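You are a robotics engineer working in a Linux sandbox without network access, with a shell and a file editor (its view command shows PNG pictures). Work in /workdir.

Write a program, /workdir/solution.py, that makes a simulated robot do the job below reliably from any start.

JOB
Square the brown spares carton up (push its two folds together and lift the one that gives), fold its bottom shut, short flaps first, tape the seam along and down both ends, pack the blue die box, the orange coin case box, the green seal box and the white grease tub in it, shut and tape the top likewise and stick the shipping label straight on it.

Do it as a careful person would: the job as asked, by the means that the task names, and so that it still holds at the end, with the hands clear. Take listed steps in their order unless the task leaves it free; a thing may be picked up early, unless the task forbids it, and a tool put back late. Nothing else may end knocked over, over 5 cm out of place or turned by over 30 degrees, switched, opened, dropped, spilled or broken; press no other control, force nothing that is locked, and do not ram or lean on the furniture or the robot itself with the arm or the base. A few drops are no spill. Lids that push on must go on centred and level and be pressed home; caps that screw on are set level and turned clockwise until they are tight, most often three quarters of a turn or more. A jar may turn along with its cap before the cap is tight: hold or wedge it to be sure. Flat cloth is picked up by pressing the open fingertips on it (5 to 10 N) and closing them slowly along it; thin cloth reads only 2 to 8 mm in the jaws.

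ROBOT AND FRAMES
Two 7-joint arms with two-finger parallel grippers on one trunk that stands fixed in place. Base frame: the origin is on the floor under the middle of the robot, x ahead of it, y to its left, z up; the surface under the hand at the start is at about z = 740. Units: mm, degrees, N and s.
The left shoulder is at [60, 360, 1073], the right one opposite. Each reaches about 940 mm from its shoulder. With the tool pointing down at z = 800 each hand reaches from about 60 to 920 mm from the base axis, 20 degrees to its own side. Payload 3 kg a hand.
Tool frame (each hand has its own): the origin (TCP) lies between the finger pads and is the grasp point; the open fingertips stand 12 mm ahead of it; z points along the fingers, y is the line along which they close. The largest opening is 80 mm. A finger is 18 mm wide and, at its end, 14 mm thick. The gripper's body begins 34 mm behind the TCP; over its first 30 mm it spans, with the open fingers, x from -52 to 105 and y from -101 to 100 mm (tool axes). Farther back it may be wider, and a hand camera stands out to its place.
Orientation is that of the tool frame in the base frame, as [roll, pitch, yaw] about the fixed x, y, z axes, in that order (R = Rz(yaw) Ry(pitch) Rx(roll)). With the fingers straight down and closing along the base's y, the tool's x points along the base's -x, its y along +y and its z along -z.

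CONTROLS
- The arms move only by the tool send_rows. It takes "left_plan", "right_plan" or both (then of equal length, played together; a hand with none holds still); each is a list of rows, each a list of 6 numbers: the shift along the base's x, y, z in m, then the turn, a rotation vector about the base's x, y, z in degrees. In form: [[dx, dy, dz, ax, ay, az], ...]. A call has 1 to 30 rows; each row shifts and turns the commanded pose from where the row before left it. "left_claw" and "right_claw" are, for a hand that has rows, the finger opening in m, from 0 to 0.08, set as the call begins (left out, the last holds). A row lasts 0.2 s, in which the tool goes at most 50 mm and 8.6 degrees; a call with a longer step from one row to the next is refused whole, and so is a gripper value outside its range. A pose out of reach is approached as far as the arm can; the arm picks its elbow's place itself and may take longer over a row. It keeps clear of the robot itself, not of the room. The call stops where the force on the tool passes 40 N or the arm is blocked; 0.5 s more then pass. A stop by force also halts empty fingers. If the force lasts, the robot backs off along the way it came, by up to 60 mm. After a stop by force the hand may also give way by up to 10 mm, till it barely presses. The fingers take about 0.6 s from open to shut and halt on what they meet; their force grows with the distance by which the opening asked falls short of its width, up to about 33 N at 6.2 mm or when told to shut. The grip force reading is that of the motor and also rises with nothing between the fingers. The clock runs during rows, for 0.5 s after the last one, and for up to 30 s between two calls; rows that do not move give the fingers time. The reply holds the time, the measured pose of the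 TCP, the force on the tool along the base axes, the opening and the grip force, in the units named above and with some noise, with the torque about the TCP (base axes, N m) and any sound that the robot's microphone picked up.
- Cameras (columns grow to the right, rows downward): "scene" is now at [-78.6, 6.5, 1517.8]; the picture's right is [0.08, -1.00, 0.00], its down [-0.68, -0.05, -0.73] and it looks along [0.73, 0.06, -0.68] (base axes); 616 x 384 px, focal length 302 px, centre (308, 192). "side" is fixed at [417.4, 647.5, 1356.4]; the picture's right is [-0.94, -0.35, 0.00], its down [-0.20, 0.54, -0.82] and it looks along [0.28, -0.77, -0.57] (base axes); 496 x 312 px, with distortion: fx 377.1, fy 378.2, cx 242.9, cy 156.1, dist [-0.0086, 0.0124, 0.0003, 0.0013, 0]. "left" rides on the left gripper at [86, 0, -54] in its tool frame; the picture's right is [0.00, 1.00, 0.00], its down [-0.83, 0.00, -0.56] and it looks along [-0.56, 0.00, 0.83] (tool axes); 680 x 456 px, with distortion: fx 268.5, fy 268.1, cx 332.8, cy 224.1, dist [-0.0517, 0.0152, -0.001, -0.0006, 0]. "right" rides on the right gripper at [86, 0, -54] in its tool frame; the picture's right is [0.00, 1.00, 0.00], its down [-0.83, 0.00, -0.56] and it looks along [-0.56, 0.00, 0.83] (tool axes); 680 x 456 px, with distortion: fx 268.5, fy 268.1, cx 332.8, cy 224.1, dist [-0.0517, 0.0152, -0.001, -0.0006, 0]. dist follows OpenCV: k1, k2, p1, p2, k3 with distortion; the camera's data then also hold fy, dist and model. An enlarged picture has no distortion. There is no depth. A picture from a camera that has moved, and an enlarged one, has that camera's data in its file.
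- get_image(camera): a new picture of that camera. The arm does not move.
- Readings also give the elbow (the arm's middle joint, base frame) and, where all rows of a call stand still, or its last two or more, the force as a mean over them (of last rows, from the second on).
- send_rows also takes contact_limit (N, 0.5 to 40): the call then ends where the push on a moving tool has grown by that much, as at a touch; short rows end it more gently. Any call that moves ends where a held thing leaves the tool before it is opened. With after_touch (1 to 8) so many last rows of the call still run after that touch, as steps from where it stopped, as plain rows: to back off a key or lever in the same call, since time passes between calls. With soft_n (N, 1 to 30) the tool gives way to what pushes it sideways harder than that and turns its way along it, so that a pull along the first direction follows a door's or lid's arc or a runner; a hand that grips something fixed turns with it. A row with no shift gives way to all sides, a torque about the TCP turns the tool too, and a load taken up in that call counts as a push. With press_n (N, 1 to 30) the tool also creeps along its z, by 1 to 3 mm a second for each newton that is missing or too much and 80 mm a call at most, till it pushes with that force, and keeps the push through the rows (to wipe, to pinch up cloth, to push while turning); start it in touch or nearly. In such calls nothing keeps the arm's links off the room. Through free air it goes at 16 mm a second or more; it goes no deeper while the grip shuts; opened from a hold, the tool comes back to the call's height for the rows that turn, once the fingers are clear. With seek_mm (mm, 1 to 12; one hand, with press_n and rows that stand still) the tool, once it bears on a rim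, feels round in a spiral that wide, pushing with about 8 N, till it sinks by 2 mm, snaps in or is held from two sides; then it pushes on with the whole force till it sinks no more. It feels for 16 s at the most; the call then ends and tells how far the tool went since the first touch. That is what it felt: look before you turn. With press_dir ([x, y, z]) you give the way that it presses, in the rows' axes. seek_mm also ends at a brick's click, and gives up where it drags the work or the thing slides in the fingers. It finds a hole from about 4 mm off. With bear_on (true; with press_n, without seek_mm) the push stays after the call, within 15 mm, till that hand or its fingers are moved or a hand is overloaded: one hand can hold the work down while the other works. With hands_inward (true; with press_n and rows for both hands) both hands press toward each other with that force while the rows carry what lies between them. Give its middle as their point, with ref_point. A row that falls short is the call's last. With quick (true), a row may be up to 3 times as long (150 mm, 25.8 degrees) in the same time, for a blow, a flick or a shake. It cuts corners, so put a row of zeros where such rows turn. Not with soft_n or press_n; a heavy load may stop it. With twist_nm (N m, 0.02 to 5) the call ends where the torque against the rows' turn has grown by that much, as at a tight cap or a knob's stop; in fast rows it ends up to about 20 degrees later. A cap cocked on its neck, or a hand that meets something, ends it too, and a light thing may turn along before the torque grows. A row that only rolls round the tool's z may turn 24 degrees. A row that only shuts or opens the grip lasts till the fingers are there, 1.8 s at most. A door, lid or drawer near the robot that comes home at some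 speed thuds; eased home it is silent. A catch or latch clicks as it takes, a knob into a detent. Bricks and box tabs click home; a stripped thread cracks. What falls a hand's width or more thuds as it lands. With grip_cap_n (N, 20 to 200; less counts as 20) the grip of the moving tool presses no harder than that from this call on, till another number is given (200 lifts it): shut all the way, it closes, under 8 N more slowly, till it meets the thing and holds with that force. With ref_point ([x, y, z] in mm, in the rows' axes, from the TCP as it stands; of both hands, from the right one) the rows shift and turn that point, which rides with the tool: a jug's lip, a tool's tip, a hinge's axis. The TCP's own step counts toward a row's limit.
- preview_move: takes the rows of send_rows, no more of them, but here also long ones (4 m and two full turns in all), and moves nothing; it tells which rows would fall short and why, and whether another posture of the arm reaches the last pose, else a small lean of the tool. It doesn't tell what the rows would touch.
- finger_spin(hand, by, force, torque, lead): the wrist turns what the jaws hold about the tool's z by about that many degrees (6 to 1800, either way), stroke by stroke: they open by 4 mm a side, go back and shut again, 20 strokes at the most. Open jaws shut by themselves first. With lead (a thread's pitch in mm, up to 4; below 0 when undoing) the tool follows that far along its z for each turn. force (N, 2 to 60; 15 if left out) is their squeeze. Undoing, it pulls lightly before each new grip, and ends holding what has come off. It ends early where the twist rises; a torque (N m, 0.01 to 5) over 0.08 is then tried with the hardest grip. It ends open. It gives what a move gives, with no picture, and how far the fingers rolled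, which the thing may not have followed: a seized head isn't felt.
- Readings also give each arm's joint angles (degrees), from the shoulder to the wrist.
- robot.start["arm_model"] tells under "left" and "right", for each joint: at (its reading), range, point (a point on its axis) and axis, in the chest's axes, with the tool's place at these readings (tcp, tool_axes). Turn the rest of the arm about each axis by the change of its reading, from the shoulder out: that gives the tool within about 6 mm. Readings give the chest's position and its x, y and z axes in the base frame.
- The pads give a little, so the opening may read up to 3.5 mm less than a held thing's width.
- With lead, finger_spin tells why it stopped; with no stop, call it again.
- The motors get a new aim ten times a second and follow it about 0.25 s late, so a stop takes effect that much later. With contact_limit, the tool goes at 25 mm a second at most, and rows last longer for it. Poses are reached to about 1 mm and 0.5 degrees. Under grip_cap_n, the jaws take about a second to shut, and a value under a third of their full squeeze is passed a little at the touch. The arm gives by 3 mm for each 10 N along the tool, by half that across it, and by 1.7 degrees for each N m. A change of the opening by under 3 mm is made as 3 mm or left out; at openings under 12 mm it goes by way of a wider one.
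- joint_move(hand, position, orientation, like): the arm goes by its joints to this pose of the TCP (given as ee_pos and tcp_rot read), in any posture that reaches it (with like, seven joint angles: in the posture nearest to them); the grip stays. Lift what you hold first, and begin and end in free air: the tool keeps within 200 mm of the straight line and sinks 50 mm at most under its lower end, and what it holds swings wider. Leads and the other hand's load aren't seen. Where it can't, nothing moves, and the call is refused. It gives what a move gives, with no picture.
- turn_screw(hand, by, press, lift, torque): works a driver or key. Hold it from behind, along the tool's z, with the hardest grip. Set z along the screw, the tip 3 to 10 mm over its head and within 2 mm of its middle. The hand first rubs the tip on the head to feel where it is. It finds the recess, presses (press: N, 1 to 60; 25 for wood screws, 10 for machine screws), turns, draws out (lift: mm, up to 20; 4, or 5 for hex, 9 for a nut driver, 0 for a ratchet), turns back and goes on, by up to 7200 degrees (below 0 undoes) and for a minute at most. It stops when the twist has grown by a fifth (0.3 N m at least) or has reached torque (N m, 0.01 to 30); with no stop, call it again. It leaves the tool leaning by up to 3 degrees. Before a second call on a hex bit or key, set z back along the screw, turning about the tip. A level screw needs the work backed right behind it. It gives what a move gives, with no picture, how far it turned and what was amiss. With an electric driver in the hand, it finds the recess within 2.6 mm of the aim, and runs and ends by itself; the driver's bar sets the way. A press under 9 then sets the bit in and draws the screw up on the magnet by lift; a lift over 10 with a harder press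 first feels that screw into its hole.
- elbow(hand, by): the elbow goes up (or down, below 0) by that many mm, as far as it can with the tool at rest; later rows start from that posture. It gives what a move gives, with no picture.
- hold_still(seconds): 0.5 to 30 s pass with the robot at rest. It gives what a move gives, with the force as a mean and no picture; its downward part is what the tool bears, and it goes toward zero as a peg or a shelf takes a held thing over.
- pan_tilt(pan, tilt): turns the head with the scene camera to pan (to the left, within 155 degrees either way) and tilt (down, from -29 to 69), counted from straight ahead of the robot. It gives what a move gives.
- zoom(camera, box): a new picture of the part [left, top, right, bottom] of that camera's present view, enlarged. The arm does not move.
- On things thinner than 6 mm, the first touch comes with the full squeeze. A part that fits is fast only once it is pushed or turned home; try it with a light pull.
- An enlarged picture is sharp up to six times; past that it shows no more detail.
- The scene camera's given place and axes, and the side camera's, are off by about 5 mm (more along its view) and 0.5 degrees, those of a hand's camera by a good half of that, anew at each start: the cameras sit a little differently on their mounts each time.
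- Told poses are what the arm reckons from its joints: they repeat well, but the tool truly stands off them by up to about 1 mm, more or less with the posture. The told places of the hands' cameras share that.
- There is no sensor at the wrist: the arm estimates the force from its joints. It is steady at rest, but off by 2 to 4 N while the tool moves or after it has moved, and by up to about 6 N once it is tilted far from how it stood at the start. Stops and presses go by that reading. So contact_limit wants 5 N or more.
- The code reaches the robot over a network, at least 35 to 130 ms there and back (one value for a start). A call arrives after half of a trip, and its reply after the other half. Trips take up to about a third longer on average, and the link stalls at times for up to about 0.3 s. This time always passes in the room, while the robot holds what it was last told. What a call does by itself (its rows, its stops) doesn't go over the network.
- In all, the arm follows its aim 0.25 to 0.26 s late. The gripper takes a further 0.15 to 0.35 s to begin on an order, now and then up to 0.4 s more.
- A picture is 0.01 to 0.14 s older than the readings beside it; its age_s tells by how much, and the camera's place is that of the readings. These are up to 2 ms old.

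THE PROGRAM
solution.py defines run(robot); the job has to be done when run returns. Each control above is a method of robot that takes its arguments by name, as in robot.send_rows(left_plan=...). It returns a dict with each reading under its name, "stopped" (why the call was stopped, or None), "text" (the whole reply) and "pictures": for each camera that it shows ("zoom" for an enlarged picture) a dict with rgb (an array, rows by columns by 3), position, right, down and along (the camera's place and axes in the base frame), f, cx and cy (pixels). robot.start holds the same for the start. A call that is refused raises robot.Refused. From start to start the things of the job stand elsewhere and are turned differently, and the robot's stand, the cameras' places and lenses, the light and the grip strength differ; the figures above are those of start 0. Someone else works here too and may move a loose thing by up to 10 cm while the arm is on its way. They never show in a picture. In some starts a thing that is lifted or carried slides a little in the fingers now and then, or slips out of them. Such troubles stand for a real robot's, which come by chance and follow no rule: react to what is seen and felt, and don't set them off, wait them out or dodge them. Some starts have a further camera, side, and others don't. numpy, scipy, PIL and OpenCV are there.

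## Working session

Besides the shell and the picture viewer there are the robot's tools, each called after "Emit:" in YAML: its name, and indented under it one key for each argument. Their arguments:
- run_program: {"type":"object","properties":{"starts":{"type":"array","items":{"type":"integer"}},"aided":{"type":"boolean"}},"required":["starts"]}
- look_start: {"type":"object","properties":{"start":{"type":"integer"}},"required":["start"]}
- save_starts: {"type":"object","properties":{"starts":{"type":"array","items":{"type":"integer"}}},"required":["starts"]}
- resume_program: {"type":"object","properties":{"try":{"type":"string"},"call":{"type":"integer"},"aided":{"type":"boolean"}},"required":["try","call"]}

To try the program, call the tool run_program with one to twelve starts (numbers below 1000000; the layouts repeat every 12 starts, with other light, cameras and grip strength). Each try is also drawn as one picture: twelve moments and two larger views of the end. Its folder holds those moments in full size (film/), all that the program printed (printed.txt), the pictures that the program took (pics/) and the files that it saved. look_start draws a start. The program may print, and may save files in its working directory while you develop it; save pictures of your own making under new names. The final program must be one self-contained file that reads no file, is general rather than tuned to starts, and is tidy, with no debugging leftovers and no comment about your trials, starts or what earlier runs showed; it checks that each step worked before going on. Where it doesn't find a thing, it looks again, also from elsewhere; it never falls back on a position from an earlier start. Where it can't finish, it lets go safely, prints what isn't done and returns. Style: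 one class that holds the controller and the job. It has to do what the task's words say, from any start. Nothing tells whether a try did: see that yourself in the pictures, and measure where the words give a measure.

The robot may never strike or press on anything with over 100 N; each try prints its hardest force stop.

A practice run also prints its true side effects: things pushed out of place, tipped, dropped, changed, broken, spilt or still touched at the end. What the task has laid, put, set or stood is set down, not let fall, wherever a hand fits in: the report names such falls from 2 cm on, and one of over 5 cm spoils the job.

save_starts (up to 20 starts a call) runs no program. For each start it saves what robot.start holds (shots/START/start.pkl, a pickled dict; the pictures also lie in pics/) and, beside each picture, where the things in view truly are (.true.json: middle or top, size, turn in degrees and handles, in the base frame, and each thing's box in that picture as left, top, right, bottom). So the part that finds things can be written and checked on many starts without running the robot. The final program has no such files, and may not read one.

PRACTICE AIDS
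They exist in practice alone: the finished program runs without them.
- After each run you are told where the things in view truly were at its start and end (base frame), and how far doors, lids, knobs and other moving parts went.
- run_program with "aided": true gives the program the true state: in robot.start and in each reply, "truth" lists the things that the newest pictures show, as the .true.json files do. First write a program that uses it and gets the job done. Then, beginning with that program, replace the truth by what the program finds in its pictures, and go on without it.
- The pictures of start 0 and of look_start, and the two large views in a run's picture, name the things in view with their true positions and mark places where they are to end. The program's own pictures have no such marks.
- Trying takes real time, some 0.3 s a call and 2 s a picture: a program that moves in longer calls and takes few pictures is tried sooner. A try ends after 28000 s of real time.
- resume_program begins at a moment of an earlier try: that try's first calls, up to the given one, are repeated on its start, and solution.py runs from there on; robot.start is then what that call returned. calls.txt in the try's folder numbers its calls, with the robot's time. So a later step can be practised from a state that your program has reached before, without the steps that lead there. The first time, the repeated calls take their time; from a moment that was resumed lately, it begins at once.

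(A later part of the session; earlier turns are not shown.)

```bash
cd /workdir/v2; cat a_head.py b_ctrl.py
```

```text
"""Squares a flat carton, shuts and tapes its bottom, packs it, shuts and tapes its top and labels it.

Lengths are in mm and angles in degrees, in the robot's base frame. A pose is (point, rotation matrix).
"""
import itertools
from types import SimpleNamespace

import cv2
import numpy as np
from scipy.ndimage import map_coordinates
from scipy.optimize import minimize
from scipy.spatial.transform import Rotation

X, Y, Z = np.eye(3)
HANDS = {'left': 1, 'right': -1}
SHOULDERS = {hand: np.array([60.0, 360.0 * side, 1073.0]) for hand, side in HANDS.items()}
POSTURE = [5, -12, -3, 132, 0, 61, 0]
DOWN = np.diag([-1.0, 1.0, -1.0])
TABLE = 740.0

LENGTH, WIDTH, HEIGHT, FLAP, BOARD = 220.0, 150.0, 101.0, 75.0, 3.4
RIM_INVERTED, RIM_UPRIGHT, FLOOR = TABLE + 177.0, TABLE + 103.0, TABLE + 3.4
WORK_INSET, WORK_Y, WORK_YAW = 98.0, -110.0, -14.0

GUN_HANDLE, GUN_HEIGHT, HANDLE_WIDTH = 118.0, TABLE + 29, 22.0
GUN_HUB = np.array([73.0, 26.5, 58.0])
ROLLER, ROLLER_RADIUS = np.array([-177.0, -33.0, 0.0]), 12.0
TAB = 50.0
LABEL_LENGTH, LABEL_WIDTH, LABEL_HEIGHT, LABEL_FOLD = 114.0, 76.0, TABLE + 75, 19.0
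LABEL_GRIP, LABEL_ASIDE = 29.0, 35.0

GOODS = {'blue': (70.0, 50.0, 40.0), 'orange': (65.0, 50.0, 35.0), 'green': (75.0, 45.0, 25.0), 'red': (48.0, 48.0, 38.0)}
NAMES = {'blue': 'die box', 'orange': 'coin case box', 'green': 'seal box', 'red': 'grease tub'}
LYING = 52.0
TOUCH_POSTURES = sorted(itertools.product(range(-45, 405, 15), (0, 15, -15, 30, -28, 45, 58), (0, -15, 15, -28, 28)),
                        key=lambda angles: 0.15 * abs(angles[0] - 190) + abs(angles[1]) + abs(angles[2]))
PARKING, PARKING_FROM = {'green': 560, 'red': 480, 'blue': 400, 'orange': 320}, 320
# In packing order: jaws on the long side, the hand's tilt, the place to the left of the seam, how far from the
# middle and how far below the top it is gripped, and what it lies on. All stay clear of the short flaps' sweep.
PACKING = {'blue': (True, 25, -45, 0, 4, None), 'orange': (False, 18, 22, 20, 2, None),
           'green': (False, 15, 26, 24, 8, 'orange'), 'red': (False, 15, -44, 0, 20, 'blue')}


def vec(*values):
    return np.array(values, float)


def unit(v):
    return v / np.linalg.norm(v)


def sin(angle):
    return np.sin(np.radians(angle))


def cos(angle):
    return np.cos(np.radians(angle))


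def heading(angle):
    return vec(cos(angle), sin(angle), 0)


def bearing(v):
    return np.degrees(np.arctan2(v[1], v[0]))


def wrap(angle, period=360):
    return (angle + period / 2) % period - period / 2


def at_height(point, z):
    return vec(point[0], point[1], z)


def turn(axis, angle):
    return Rotation.from_rotvec(unit(axis) * angle, degrees=True).as_matrix()


def turn_vector(matrix):
    return Rotation.from_matrix(matrix).as_rotvec(degrees=True)


def frame(z, x):
    """The tool's rotation with its fingers along z and its camera towards x."""
    z = unit(z)
    x = unit(x - z * (x @ z))
    return np.column_stack([x, np.cross(z, x), z])


def tilted(camera, tilt, roll=0):
    """Fingers down, tilted towards the camera's side, which faces the heading camera, and rolled sideways."""
    return frame(heading(camera) * sin(tilt) - Z * cos(tilt), heading(camera)) @ turn(X, roll)


def span(first, last, step):
    return np.linspace(first, last, int(np.ceil(abs(last - first) / step)) + 1)


class CartonJob:
    """The controller of both arms, the eyes and the steps of the job."""

    def __init__(self, robot):
        self.robot = robot
        self.state = robot.start
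        self.aim = {hand: self.pose(hand) for hand in HANDS}
        self.heard, self.taped, self.seam_held = '', set(), False
        self.edge = None
        self.mid, self.yaw, self.flaps, self.views = None, None, [], []
        self.gun_near, self.gun_place = vec(760, -560, GUN_HEIGHT), None
        self.gun_shift, self.gun_droop, self.gun_flipped = np.zeros(3), 0.0, False
        self.goods, self.label, self.overview = {}, None, None
        self.carton_block, self.packed_height, self.blocked = None, {}, set()
        self.load, self.dropped = None, False
        self.mount = dict.fromkeys(HANDS, np.zeros(3))
        self.table_tone = dict.fromkeys(HANDS, vec(0, -0.14, 4.45))

    # ------------------------------------------------------------------ control

    def call(self, name, **arguments):
        reply = getattr(self.robot, name)(**arguments)
        if 'left_ee_pos' in reply:
            self.state = reply
        self.heard += ' '.join(line for line in reply['text'].split('\n') if line.startswith('heard'))
        self.dropped = self.dropped or 'held thing left' in reply['text']
        return reply

    def pose(self, hand):
        rotation = Rotation.from_euler('xyz', self.state[hand + '_tcp_rot'], degrees=True)
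        return vec(*self.state[hand + '_ee_pos']), rotation.as_matrix()

    def force(self, hand):
        return vec(*self.state[hand + '_ft_force'])

    def opening(self, hand):
        return self.state[hand + '_grip_width']

    def move(self, paths, step=45, spin=8, claws=None, rest=0, **options):
        """Takes each hand through its waypoints (point, rotation[, mm a row]); None keeps a value.

        Returns False if the motion ended early; a stop leaves both hands commanded to where they are.
        """
        rows = {hand: [] for hand in paths}
        poses = {hand: [self.aim[hand]] for hand in paths}
        for index in range(max(map(len, paths.values()))):
            legs, count = {}, 1
            for hand, path in paths.items():
                point, rotation, *pace = path[min(index, len(path) - 1)]
                p, r = poses[hand][-1]
                shift = np.zeros(3) if point is None else point - p
                twist = np.zeros(3) if rotation is None else turn_vector(rotation @ r.T)
                legs[hand] = shift, twist
                need = max(np.linalg.norm(shift) / (pace[0] if pace else step), np.linalg.norm(twist) / spin)
                count = max(count, int(np.ceil(need - 1e-6)))
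            for hand, (shift, twist) in legs.items():
                delta = Rotation.from_rotvec(twist / count, degrees=True).as_matrix()
                for _ in range(count):
                    p, r = poses[hand][-1]
                    poses[hand].append((p + shift / count, delta @ r))
                    rows[hand].append([*map(float, shift / count / 1000), *map(float, twist / count)])
        for hand in paths:
            rows[hand] += [[0.0] * 6] * rest
            poses[hand] += poses[hand][-1:] * rest
        total = len(rows[hand])
        size = int(np.ceil(total / np.ceil(total / 30)))
        idle = {hand: self.pose(hand) for hand in HANDS if hand not in paths}
        jaws = {hand + '_claw': float(width) / 1000 for hand, width in (claws or {}).items()}
        for first in range(0, total, size):
            plans = {hand + '_plan': rows[hand][first:first + size] for hand in paths}
            reply = self.call('send_rows', **plans, **jaws, **options)
            jaws = {}
            if reply['stopped'] or 'out of reach' in reply['text']:
                self.settle(*paths)
                self.aim.update(idle if reply['stopped'] else {})
                return False
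            for hand in paths:
                self.aim[hand] = poses[hand][min(first + size, total)]
        return True

    def settle(self, *hands):
        """Takes the measured poses for the commanded ones."""
        for hand in hands:
            self.aim[hand] = self.pose(hand)

    def go(self, hand, *path, claw=None, **options):
        return self.move({hand: list(path)}, claws=None if claw is None else {hand: claw}, **options)

    def shift(self, hand, offset, **options):
        return self.go(hand, (self.aim[hand][0] + offset, None), **options)

    def grip(self, hand, width, **options):
        self.go(hand, (None, None), claw=width, rest=3, **options)
        return self.opening(hand)

    def draw_back(self, hand):
        """Takes a hand that has met something away from the carton and up."""
        outward = unit(at_height(self.pose(hand)[0] - self.mid, 0))
        self.shift(hand, 15 * (outward + Z), step=5)
        self.shift(hand, 100 * Z, step=20)

    def need(self, condition, complaint):
        if not condition:
            raise RuntimeError(complaint)

    def camera_heading(self, hand):
        """Where the camera's side faces, counted on past a full turn as the last joint is."""
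        point, rotation = self.aim[hand]
        rough = 180 + bearing(point - SHOULDERS[hand]) + HANDS[hand] * self.state[hand + '_joint angles'][6]
        return rough + wrap(bearing(rotation[:, 0]) - rough)

    def swing(self, hand, point, camera, tilt=0, roll=0, **options):
        """Takes a hand that points roughly down to point, turning it the way round that its wrist allows."""
        start, rotation = self.aim[hand]
        first = vec(self.camera_heading(hand), *np.degrees([np.arcsin(rotation[2, 0]), np.arctan2(-rotation[2, 1], -rotation[2, 2])]))
        change = vec(camera, tilt, roll) - first
        path = []
        for share in np.linspace(0, 1, 2 + int(abs(change[0]) / 24))[1:]:
            angles, place = first + change * share, start + (point - start) * share
            while share < 1 and self.stretch(hand, place, *angles) > 708:
                place = place + 6 * unit(SHOULDERS[hand] - place) * (1, 1, 0)
            path.append((place, tilted(*angles)))
        return self.go(hand, *path, rest=2, **options)

    @staticmethod
    def stretch(hand, point, camera, tilt, roll=0):
        """The distance from the shoulder to the wrist in this pose."""
        axis = tilted(camera, tilt, roll)[:, 2]
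        flange = point - 207 * axis - SHOULDERS[hand]
        return np.linalg.norm(flange - 88 * unit(flange - axis * (flange @ axis)))

    def reaches(self, hand, point, camera, tilt, roll=0, stretch=708):
        """Whether the arm can hold this pose, with its last joint and its stretch within their limits."""
        flange = point - 207 * tilted(camera, tilt, roll)[:, 2] - SHOULDERS[hand]
        last_joint = HANDS[hand] * (camera - 180 - bearing(flange))
        return -195 < last_joint < 114 and self.stretch(hand, point, camera, tilt, roll) < stretch

    def home(self, *hands, claw=None, then=None):
        """Raises the hands and draws them aside, fingers down and elbows up; then takes them to these points."""
        places = {hand: vec(520, WORK_Y + 380 * HANDS[hand], TABLE + 340) for hand in hands}
        claws = None if claw is None else dict.fromkeys(hands, claw)
        self.seam_held = self.seam_held and 'left' not in hands
        upright = all(np.abs(turn_vector(self.aim[hand][1] @ DOWN.T)).max() < 30 for hand in hands)
        paths = {hand: [(at_height(self.aim[hand][0], max(self.aim[hand][0][2], TABLE + 300)), None)] for hand in hands}
        if not (upright and then):
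            self.move({hand: paths[hand] + [(places[hand], DOWN)] for hand in hands}, claws=claws)
            for hand in hands:
                joints = self.state[hand + '_joint angles']
                if np.abs(np.subtract(joints, POSTURE)).max() > 60:
                    self.call('joint_move', hand=hand, position=list(places[hand]), orientation=[180, 0, 180], like=POSTURE)
            self.settle(*hands)
            paths = {hand: [] for hand in hands}
        if then:
            self.move({hand: paths[hand] + [(at_height(then[hand], max(then[hand][2], TABLE + 300)), DOWN), (then[hand], None)]
                       for hand in hands}, claws=claws, rest=2)

    @property
    def along(self):
        return heading(self.yaw)

    @property
    def across(self):
        return heading(self.yaw + 90)
```

```bash
cd /workdir/v2; cat e_tape.py g_label.py
```

```text
    # ------------------------------------------------------------------ taping

    def gun_in(self, view):
        """The gun's grip point and heading, and whether it lies on its wrong side; None if the view doesn't show it."""
        for flipped, materials, shape in ((False, ['red'], GUN), (True, ['red', 'tape'], FLIPPED_GUN)):
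            grade, x, y, yaw = self.search([view], 'red', materials, shape, range(-180, 180, 6), 600,
                                           lambda point: self.on_table(point + 40 * X) or self.on_table(point - 40 * X))
            self.last = grade
            if grade > 0.6:
                return vec(x, y, GUN_HEIGHT), wrap(yaw), flipped
        return None

    def see_gun(self, near, from_here=True):
        """The point at which the gun is gripped and the way that it points, looked for around near."""
        above = vec(min(near[0] - 40, 720), min(near[1], WORK_Y - 230), TABLE + 185)
        offsets = (0, 0, 0), (-60, -110, 100), (-60, 110, 100), (0, -200, 100)
        spots = [None] * from_here + [above + vec(*offset) for offset in offsets]
        self.gun_near, yaw, self.gun_flipped = self.find('tape gun', 'right', spots, self.gun_in)
        return self.gun_near, yaw

    def gun_hub(self, point, yaw):
        """The top of the gun's roll."""
        return at_height(point, TABLE) + turn(Z, yaw) @ (GUN_HUB * (1, -1 if self.gun_flipped else 1, 1))

    def off_carton(self, point):
        """The shift that takes a gun at point far enough to the right of the carton to turn it."""
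        return -max(0, (point - self.mid) @ self.across + 370) * self.across * (0.5, 1, 1)

    def hover_over_gun(self, pose, height, claw):
        if self.aim['right'][0][2] > TABLE + 120 or abs(self.camera_heading('right') - pose.camera) > 30:
            self.rise('right', TABLE + 200)
            self.swing('right', at_height(pose.point, TABLE + 200), pose.camera, pose.tilt, pose.roll, claw=claw)
        return self.swing('right', pose.point + height * Z, pose.camera, pose.tilt, pose.roll, claw=claw)

    def gun_grasp(self, point, yaw):
        """The grasp of the handle, close to the head, or None. If the wrist needs it, the hand is backwards."""
        grip = point + self.gun_flipped * (3 * Z - 26 * heading(yaw))
        for turned, tilt in ((180, 0), (540, 0), (180, -7), (360, 0)):
            if self.reaches('right', grip, yaw + turned, tilt, stretch=716) and self.has_room(None, grip, yaw + turned, tilt, 52):
                return SimpleNamespace(point=grip, camera=yaw + turned, tilt=tilt, roll=0, backwards=turned == 360)
        return None

    def grip_gun(self, point, yaw):
        """Closes the right hand on the gun's handle and returns the grasp; None after a miss or if there is none."""
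        steady = False
        for _ in range(4):
            grasp = self.gun_grasp(point, yaw)
            if grasp is None:
                self.slide_gun(self.gun_hub(point, yaw))
                return None
            self.hover_over_gun(grasp, *((45, 52) if steady else (60, 80)))
            if steady:
                break
            last, (point, yaw) = point, self.see_gun(point)
            steady = np.linalg.norm(point - last) < 15
            point = point + steady * heading(yaw) * ((last - point) @ heading(yaw)) / 2
        else:
            return None
        self.go('right', (grasp.point, None, 5), contact_limit=14, rest=1)
        if np.linalg.norm(self.pose('right')[0] - grasp.point) < 5 and 19 < self.grip('right', 0, grip_cap_n=200) < 25:
            return grasp
        self.grip('right', 52)
        self.rise('right', TABLE + 130)
        return None

    def slide_gun(self, hub):
        """Presses the shut fingertips on the gun's roll and slides it to where there is room to grip it."""
        target = vec(710, -510, hub[2])
        touch = self.touch_for('right', None, np.array([hub, (hub + target + self.off_carton(hub)) / 2, target]), 716)
        self.need(touch, 'the tape gun lies out of reach')
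        if self.hover_over_gun(touch, 40, 0):
            self.go('right', (touch.point - 10 * Z, None, 3), contact_limit=7)
            z = self.pose('right')[0][2] - 2
            self.go('right', (at_height(touch.point, z), None, 1), *[(at_height(p, z), None, 10) for p in touch.way[1:]], rest=1)
            self.gun_near = target
        self.rise('right', TABLE + 200)

    def drag_gun_round(self, grasp):
        """Turns the gun on the table, from a backward grasp, till its handle points towards the robot."""
        start = grasp.point + 3 * Z
        self.gun_near = vec(self.edge + 120, -500, start[2])
        self.go('right', (start + self.off_carton(start), None), step=12)
        self.swing('right', self.gun_near, 310, step=12, spin=5)
        self.grip('right', 52)
        self.rise('right', TABLE + 200)

    def take_gun(self):
        """Finds the gun, grips it by its handle, close to its head, and brings it next to the carton."""
        for _ in range(8):
            point, yaw = self.see_gun(self.gun_near, False)
            self.gun_place = self.gun_place or (point, yaw)
            if self.gun_flipped or np.linalg.norm((point - self.aim['left'][0])[:2]) < 260:
                self.home('left')
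            grasp = self.grip_gun(point, yaw)
            if grasp and grasp.backwards:
                self.drag_gun_round(grasp)
            elif grasp:
                self.load, self.dropped = ('right', 'gun'), False
                self.gun_shift, self.gun_droop = np.zeros(3), 0.0
                lifted = at_height(grasp.point, GUN_HEIGHT + 30)
                self.go('right', (grasp.point + 20 * Z, None, 10), (lifted, None), (lifted + self.off_carton(lifted), None, 30))
                if self.holds_gun():
                    self.swing('right', vec(735, -480, GUN_HEIGHT + 40), 180)
                if self.holds_gun() and self.gun_flipped:
                    self.turn_gun_over()
                if self.holds_gun():
                    return
        raise RuntimeError('cannot take the tape gun')

    def turn_gun_over(self):
        """Hangs the gun from the left hand, which turns it half round by the end of its handle, and takes it back."""
        facing, grip = 60, vec(600, 0, TABLE + 415)
        level, back, end = frame(heading(facing), Z), -heading(facing), grip + (GUN_HANDLE - 13) * Z
        aside = grip + vec(60, -330, 0), level
        self.home('left')
        self.swing('left', end + vec(0, 220, 45), facing, claw=50)
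        self.go('right', (vec(700, -450, TABLE + 300), DOWN), aside, rest=2)
        if self.holds_gun() and self.handle_in_hand():
            tool = level @ turn(Y, -self.gun_droop)
            if self.go('right', (grip + 22 * Z - tool @ self.gun_shift, tool), rest=2):
                self.go('left', (end + 45 * Z, None), rest=1)
                if self.go('left', (end, None, 5), contact_limit=10, rest=1) and self.grip('left', 0) > 15:
                    self.grip('right', 52)
                    self.shift('right', 130 * back, step=20)
                    self.swing('left', end, facing + 180)
                    self.go('right', (grip + 50 * back, level), (grip + 2 * back, None, 6), rest=1)
                    self.grip('right', 0)
                    self.gun_shift, self.gun_droop, self.gun_flipped = np.zeros(3), 0.0, False
                self.grip('left', 50)
                self.go('left', (end + 45 * Z, None, 15), (end + vec(0, 220, 45), None))
            self.go('right', aside)
        self.home('left')

    def holds_gun(self):
        if self.load and (self.dropped or self.opening('right') < 12):
            self.load, self.dropped = None, False
            self.gun_near = self.pose('right')[0]
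            self.grip('right', 80)
        return self.load is not None

    def level_gun(self):
        """Brings the gun to the right of the carton, with the fingers down; by the arm's joints if its wrist locks."""
        level = vec(640, -450, TABLE + 300), DOWN
        if not self.go('right', level, rest=1) and self.holds_gun():
            self.go('right', (vec(560, -430, TABLE + 450), None))
            self.call('joint_move', hand='right', position=[620, -480, TABLE + 450], orientation=[180, 0, 180], like=POSTURE)
            self.settle('right')
            self.go('right', level, rest=1)

    def lay_gun(self, point, yaw):
        """Lays the gun down with its handle at point, unless it slips out on the way."""
        self.level_gun()
        if self.holds_gun():
            self.handle_in_hand()
            rotation = tilted(180 + yaw, 0) @ turn(Y, -self.gun_droop)
            point = point - rotation @ (self.gun_shift * Z)
            while not self.reaches('right', point, 180 + yaw, -self.gun_droop, stretch=718):
                point = point - 4 * X
            self.go('right', (point + 55 * Z, rotation))
        if self.holds_gun():
            self.lower('right', point)
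        if self.holds_gun():
            self.need(self.pose('right')[0][2] < point[2] + 45, 'the tape gun cannot be laid down')
            self.release('right')
            self.gun_near = point
            self.go('right', (point + 55 * Z, None, 20))

    def put_gun_back(self):
        """Lays the gun down where it was found, and looks whether it lies there."""
        for _ in range(4):
            self.lay_gun(*self.gun_place)
            point, yaw = self.see_gun(self.gun_near, False)
            middle, wanted = (p + 20 * heading(a) for p, a in ((point, yaw), self.gun_place))
            if np.linalg.norm(middle - wanted) < 35 and abs(wrap(yaw - self.gun_place[1])) < 18 and not self.gun_flipped:
                return
            self.take_gun()
        raise RuntimeError('the tape gun is not back in its place')

    def gun_pose(self, point, rake):
        """The hand's pose with the roller's middle at point and the handle rake above the way it rolls."""
        ahead = -self.along
        rotation = frame(np.cross(ahead, Z), cos(rake) * ahead + sin(rake) * Z)
        tool = rotation @ turn(Y, -self.gun_droop)
        return point - rotation @ ROLLER - tool @ self.gun_shift, tool

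    def roll(self, top, *stations, **options):
        """Takes the roller through stations (along the seam from its middle, above the top, rake)."""
        path = [self.gun_pose(at_height(self.mid + self.along * u, top + z), rake) for u, z, rake in stations]
        arrived = self.go('right', *path, rest=2, **options)
        self.need(self.holds_gun(), 'the tape gun has slipped out')
        self.need(arrived or 'contact_limit' in options, 'the tape gun has met something')

    def hold_beside_seam(self, top):
        """Moves the left hand from the seam to the rim of the left flap, out of the gun's way."""
        rotation = frame(-sin(35) * self.across - cos(35) * Z, self.across)
        point = at_height(self.mid - 30 * self.along + 64 * self.across, top + 5.5)
        self.go('left', (self.aim['left'][0] + 30 * Z - 20 * self.along, None, 10),
                (point + 120 * self.across - 80 * self.along + 50 * Z, rotation), rest=2)
        self.settle('left')
        self.go('left', (point + 20 * self.across + 30 * Z, rotation), (point + 14 * Z, None, 10), (point, None, 3), claw=80, rest=1)

    def listen(self, stretch):
        """Notes the stretch as taped if tape has just been heard to run; returns whether it is taped."""
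        if 'rip' in self.heard:
            self.taped.add(stretch)
        self.heard = ''
        return stretch in self.taped

    def tape_end(self, stretch, top, side, first, last, rake, least):
        """Rolls along the far (side 1) or near (side -1) end wall between two heights, harder till the tape runs."""
        wall = LENGTH / 2 + BOARD + ROLLER_RADIUS
        for push in (least, least + 5, least + 10):
            self.roll(top, (side * (wall + 8), first, rake), (side * (wall - push), first, rake), step=3)
            self.heard = ''
            self.roll(top, (side * (wall - push - 3), last, rake), step=4.5)
            if self.listen(stretch):
                return
            self.roll(top, (side * (wall + 8), last, rake), step=8)

    def touch_down(self, top, unloaded):
        """Sets the roller on the far end of the top, and learns from the touch how far the gun has slid in the hand."""
        end, radius, holding = LENGTH / 2 + BOARD, ROLLER_RADIUS, self.aim['left']
        self.roll(top, (end + 6, 0, 90), (end + 6, radius + 12, 90), (end - 6, radius + 12, 90), step=5)
        self.roll(top, (end - 6, radius - 16, 90), step=1.5, contact_limit=6)
        expected, _ = self.gun_pose(at_height(self.mid + self.along * (end - 6), top + radius - 3), 90)
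        self.gun_shift[0] -= (self.pose('right')[0] - expected)[2]
        self.go('left', holding, step=3)
        for _ in range(4):
            self.roll(top, (end - 12, radius - 3, 90), step=1.5)
            missing = 9 - (self.force('right') - unloaded)[2]
            if abs(missing) < 2:
                break
            self.gun_shift[0] += np.clip(missing / 2.7, -2.5, 2.5)

    def lay_tape(self, top):
        """Rolls the tape up the far end, along the seam and down the near end, and parts it.

        Notes in taped the stretches on which tape was heard to come off the gun. A gun that has drooped shows
        that the grip is slack: it is pushed farther at the far end, and held flatter at the near one.
        """
        end, radius = LENGTH / 2 + BOARD, ROLLER_RADIUS
        self.go('right', (vec(735, -470, TABLE + 135), DOWN), self.gun_pose(vec(715, -460, TABLE + 100), 90))
        self.need(self.holds_gun(), 'the tape gun has slipped out')
        self.go('right', self.gun_pose(at_height(self.mid + (end + 20) * self.along - 190 * self.across, top + 55), 90))
        self.need(self.holds_gun(), 'the tape gun has slipped out')
        self.roll(top, (end + 35, 70, 90))
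        self.settle('right')
        self.need(self.handle_in_hand(), 'the tape gun sits badly in the hand')
        self.roll(top, (end + 26, 20, 90), (end + 24, -TAB, 90), step=20)
        unloaded, slack = self.force('right'), max(0, self.gun_droop)
        self.tape_end('far end', top, 1, -TAB, -10, 90, 9 + slack / 3)
        self.touch_down(top, unloaded)
        self.heard = ''
        self.roll(top, (-8, radius - 3, 90), step=6)
        self.listen('far half')
        self.hold_beside_seam(top)
        self.roll(top, *[(u, radius - np.interp(u, [-100, -8], [4.5, 3]), np.interp(u, [-100, -8], [40, 90]))
                         for u in span(-18, 8 - end, 10)], step=8, spin=3)
        self.listen('near half')
        rake = 26 - 0.6 * slack
        self.roll(top, (-end - 4, 9, 37), (-end - 16, 5, rake + 7), (-end - 19, -6, rake), step=3, spin=2.5)
        self.tape_end('near end', top, -1, -8, -TAB, rake, 9)
        self.roll(top, (-end - 20, -TAB, 28), step=5)
        self.roll(top, (-end - 60, -52, 48), (-end - 110, -50, 70), (-end - 165, -30, 90), step=20, spin=6)
        self.roll(top, (-end - 150, 60, 90))

    def tape_seen(self, top):
        """Whether looks from both ends show the tape well down the end walls, and one or the other along the seam."""
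        end, height = LENGTH / 2 + BOARD, top - TABLE
        self.go('left', (self.aim['left'][0] + 120 * self.across, None))
        seam, tabs = np.nan, []
        for side, beyond, above, camera, tilt in ((-1, 17, 125, 180, -15), (1, 50, 95, 350, 8)):
            spot = at_height(self.mid + side * (end + beyond) * self.along - 45 * self.across, top + above)
            self.swing('right', spot, camera + self.yaw, tilt)
            view = self.look('right')
            stretches = [cloud((10 - end, end - 10), (-10, 10), (height, height)),
                         cloud((side * end,) * 2, (-10, 10), (height - 38, height - 16))]
            on_top, tab = (sample(view, evidence(view, 'tape'), points) for points in placed(stretches, *self.mid[:2], self.yaw))
            seam = np.fmax(seam, on_top)
            tabs.append(tab)
        self.last = [np.mean(s > 0) for s in (seam, *tabs)], [np.mean(np.isfinite(s)) for s in (seam, *tabs)]
        return all(np.sum(values > 0) >= 0.6 * np.sum(np.isfinite(values)) for values in (seam, *tabs))

    # ------------------------------------------------------------------ label

    def push_aside(self):
        """Slides the shut carton to the right, to give the hand room in front of the feeder."""
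        rotation = frame(-sin(40) * self.across - cos(40) * Z, self.across)
        target = vec(self.edge + WORK_INSET + 5, WORK_Y - 110, TABLE)
        start = at_height(self.mid + self.across * (WIDTH / 2 + 32), TABLE + 60)
        finish = at_height(target + self.across * (WIDTH / 2 + 17), start[2])
        self.go('left', (start + 130 * Z, rotation), (start, None, 25), (start - 15 * self.across, None, 5),
                (finish, None, 14), (finish + 30 * self.across + 20 * Z, None, 20),
                (finish + 60 * self.across + 150 * Z, None), claw=80)
        self.mid = target

    @staticmethod
    def label_pose(fold, way, tilt, grasp):
        """The hand's pose when the label's stiff end rises by tilt from the line at fold.

        The grasp tells how far the label is turned in the jaws, and how far ahead of them and aside its fold is.
        """
        skew, depth, aside = grasp
        slope, side = way * cos(tilt) - Z * sin(tilt), np.cross(Z, way)
        return fold - slope * depth - side * aside, frame(slope * cos(skew) + side * sin(skew), side)

    def see_label(self):
        above = vec(min(self.label[0][0] - 60, 720), self.label[0][1], TABLE + 260)
        self.label = self.find('label', 'left', [above, above + vec(-50, 70, 50), above + vec(-20, -70, 50)], self.label_in)
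        fold, way = self.label
        return fold, way, (max(0.0, bearing(fold - SHOULDERS['left']) + 30 - bearing(way)), LABEL_GRIP, 0)

    def draw_label(self, top):
        """Draws the label from its feeder by the free end, and returns the grasp."""
        self.home('right')
        fold, way, grasp = self.see_label()
        point, rotation = self.label_pose(fold - 100 * way, way, 32, grasp)
        carton = SimpleNamespace(point=self.mid, yaw=self.yaw, size=(LENGTH + 8, WIDTH + 8, top - TABLE))
        if any(hits(HAND @ rotation.T + point + ahead * way, [carton], 22) for ahead in (0, 50, 100)):
            self.push_aside()
            self.see_standing(RIM_UPRIGHT, 90, 90)
            self.home('right')
            fold, way, grasp = self.see_label()

        def pose(back, above):
            return self.label_pose(fold - back * way + above * Z, way, 32, grasp)

        self.go('left', pose(40, 90), pose(35, 0), (*pose(0, 0), 6), claw=60)
        self.grip('left', 0, grip_cap_n=200)
        self.go('left', pose(15, 5), pose(70, 25), (*pose(100, top + 110 - fold[2]), 25), step=6)
        return grasp

    def label_in_hand(self, grasp):
        """Measures the left hand's grasp of the label with the right camera; None if it shows no label there."""
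        view = self.look('right')
        point, rotation = self.pose('left')
        hand = [np.vstack([block((-11, 11), (-16, 16), (14,)), block((-14, 14), (-32, 32), (-34,))]),
                block((-28, 28), (-103, 103), (-32, -96)), block((0, 108), (-24, 24), (-34, -78))]
        view.open &= silhouette(view, [part @ rotation.T + point for part in hand]) == 0

        def shape(*values):
            return [part @ rotation.T + point for part in held_label(*values)]

        view.light += 0.75 - np.percentile(view.light[silhouette(view, shape(*grasp)[1:]) > 0], 70)
        maps = [filled(evidence(view, 'white')) * view.open]
        starts = block(grasp[0] + np.arange(-45, 46, 5), grasp[1] + vec(0, -10, 10), vec(0, -12, 12))
        start = max(starts, key=lambda start: covered([view], maps, shape(*start)))
        values, grade = fit([view], maps, shape, start, (4, 4, 4))
        self.last = grade
        return tuple(values) if grade > 0.62 else None

    def lay_label(self, place, grasp):
        """Lays the label with its fold at place, far end first, and draws the fingers off it."""
        u, spare = self.along, max(0, LABEL_GRIP - grasp[1]) * sin(53)
        path = [self.label_pose(place + ahead * u + above * Z, u, tilt, grasp) for ahead, above, tilt in
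                ((29, 100, 35), (29, 64, 35), (27, 56, 35), (17, 45, 38), (8, 30, 44), (2, 14, 50), (0, 3 + spare, 53))]
        self.go('left', (*path[0], 10), *path[1:], step=3, spin=3, rest=4)
        self.grip('left', 14)
        self.go('left', (path[-1][0] - 40 * u, None), (path[-1][0] - 45 * u + 130 * Z, None, 12), step=3)

    def label_on_carton(self, place):
        """The label's middle and its angle to the seam, if it lies with its fold near place."""
        grade, x, y, yaw = self.search([self.look('right')], 'white', ['white'], label(place[2]), range(-45, 16, 15), 2500,
                                       lambda point: np.linalg.norm((point - place - LABEL_FOLD * self.along)[:2]) < 35)
        return (vec(x, y, place[2]), wrap(yaw - self.yaw, 180)) if grade > 0.7 else None

    def press_label(self, middle, angle):
        """Dabs the label down with both fingertips, from one end to the other."""
        path = []
        for ahead in (45, 15, -15, -45):
            point = middle + ahead * heading(self.yaw + angle) + 10 * Z
            path += [(point + 9 * Z, None, 12), (point, None, 3), (point, None), (point + 9 * Z, None, 6)]
        self.shift('left', 230 * self.across)
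        self.swing('right', path[0][0] + 90 * Z, 180 + self.yaw + angle, claw=36)
        self.go('right', (path[0][0] + 20 * Z, None, 25), *path, (path[-1][0] + 60 * Z, None))

    def stick_label(self):
        """Sticks the label beside the tape, along the seam. If it stays on the finger, it is gripped and laid again."""
        top, seen = RIM_UPRIGHT + BOARD, None
        for _ in range(5):
            grasp = seen or self.draw_label(top)
            place = at_height(self.mid + LABEL_ASIDE * self.across - LABEL_FOLD * self.along, top)
            self.go('left', self.label_pose(place + 29 * self.along + 100 * Z, self.along, 35, grasp), step=25)
            self.swing('right', place + 85 * self.along - 75 * self.across + 240 * Z, 290 + self.yaw, -6, claw=80)
            seen = self.label_in_hand(grasp)
            self.lay_label(place, seen or grasp)
            found = self.label_on_carton(place)
            if found:
                self.press_label(*found)
                self.need(abs(found[1]) < 10, f'the label is {found[1]:.0f} degrees askew')
                return
            self.grip('left', 0)
        raise RuntimeError('the label is not on the carton')

    # ------------------------------------------------------------------ the job

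    def square_up(self):
        """Brings the flat carton to the work place, opens it and stands it up with its bottom flaps on top."""
        for _ in range(6):
            above = vec(min(self.mid[0] - 40, 700), self.mid[1] - 60, TABLE + 290)
            self.see_flat([above, above + vec(-50, -90, 40), above + vec(-50, 90, 40)])
            if np.linalg.norm(self.mid - vec(self.edge + WORK_INSET, WORK_Y - 10, TABLE)) > 22 or abs(self.yaw + 90) > 7:
                self.drag_flat()
                continue
            self.open_flat()
            lean = self.see_carton(self.watch(TABLE + 200), tube, (0,), (8,))
            if lean is not None and abs(lean[0]) < 20:
                break
        else:
            raise RuntimeError('the carton does not open')

    def stand_carton(self):
        self.stand_up()
        self.see_standing(RIM_INVERTED)
        self.centre_carton(RIM_INVERTED)

    def centre_carton(self, rim):
        """Brings the open carton to the work place."""
        for _ in range(4):
            self.swing_round()
            self.see_standing(rim)
            if np.linalg.norm(self.mid - vec(self.edge + WORK_INSET, WORK_Y, TABLE)) < 25 and abs(self.yaw - WORK_YAW) < 8:
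                return
        raise RuntimeError('the carton does not come to the work place')

    def shut(self, rim):
        """Folds the upper flaps, short ones first, and leaves the left hand holding them down."""
        for _ in range(3):
            before = self.mid
            self.fold_short_flaps(rim)
            self.see_standing(rim, 90, min(self.flaps))
            if np.linalg.norm(self.mid - before) < 20 and self.fold_long_flaps(rim):
                return
            self.see_standing(rim, 90, 0)
        raise RuntimeError('the flaps do not fold')

    def pass_gun(self, top):
        """Takes the gun, rolls it over the seam and lays it back; after a mishap, it begins again."""
        for _ in range(5):
            self.take_gun()
            try:
                if self.seam_held:
                    self.lay_tape(top)
                break
            except RuntimeError:
                self.draw_back('right')
            if self.holds_gun():
                self.put_gun_back()
        else:
            raise RuntimeError('the tape gun does not get over the seam')
        self.put_gun_back()

    def tape(self, rim):
        """Tapes the seam that the left hand holds down, till the tape has been heard to run and is seen."""
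        self.taped = set()
        for _ in range(4):
            if not self.seam_held:
                self.see_standing(rim, 90, 60)
                self.need(self.fold_long_flaps(rim), 'the long flaps jam')
            self.pass_gun(rim + BOARD)
            if len(self.taped) == 4:
                self.see_standing(rim, 90, 90)
                if self.tape_seen(rim + BOARD):
                    return
        raise RuntimeError('the tape does not go on')

    def set_upright(self):
        self.turn_over()
        self.see_standing(RIM_UPRIGHT)
        self.spread_long_flaps()
        self.see_standing(RIM_UPRIGHT, 0, -60)

    def steps(self):
        return [('look round', self.survey),
                ('move the goods aside', self.clear_goods),
                ('square the carton up', self.square_up),
                ('stand the carton up', self.stand_carton),
                ('fold the bottom shut', lambda: self.shut(RIM_INVERTED)),
                ('tape the bottom', lambda: self.tape(RIM_INVERTED)),
                ('turn the carton upright', self.set_upright),
                ('pack the goods', self.pack),
                ('fold the top shut', lambda: self.shut(RIM_UPRIGHT)),
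                ('tape the top', lambda: self.tape(RIM_UPRIGHT)),
                ('stick the label on', self.stick_label)]

    def let_go(self):
        """Sets down what a hand still holds."""
        hand, thing = self.load or (None, None)
        if thing == 'gun':
            self.put_gun_back()
        elif thing:
            self.go(hand, (at_height(self.aim[hand][0], TABLE + 16), None, 5), contact_limit=7)
            self.grip(hand, 80)

    def work(self):
        steps = self.steps()
        try:
            while steps:
                steps[0][1]()
                steps.pop(0)
        except (RuntimeError, self.robot.Refused) as error:
            print(f'Stopped because {error}. Not done: ' + '; '.join(name for name, _ in steps))
        try:
            self.let_go()
            self.home(*HANDS)
        except (RuntimeError, self.robot.Refused) as error:
            print(f'The hands are not clear because {error}.')
```

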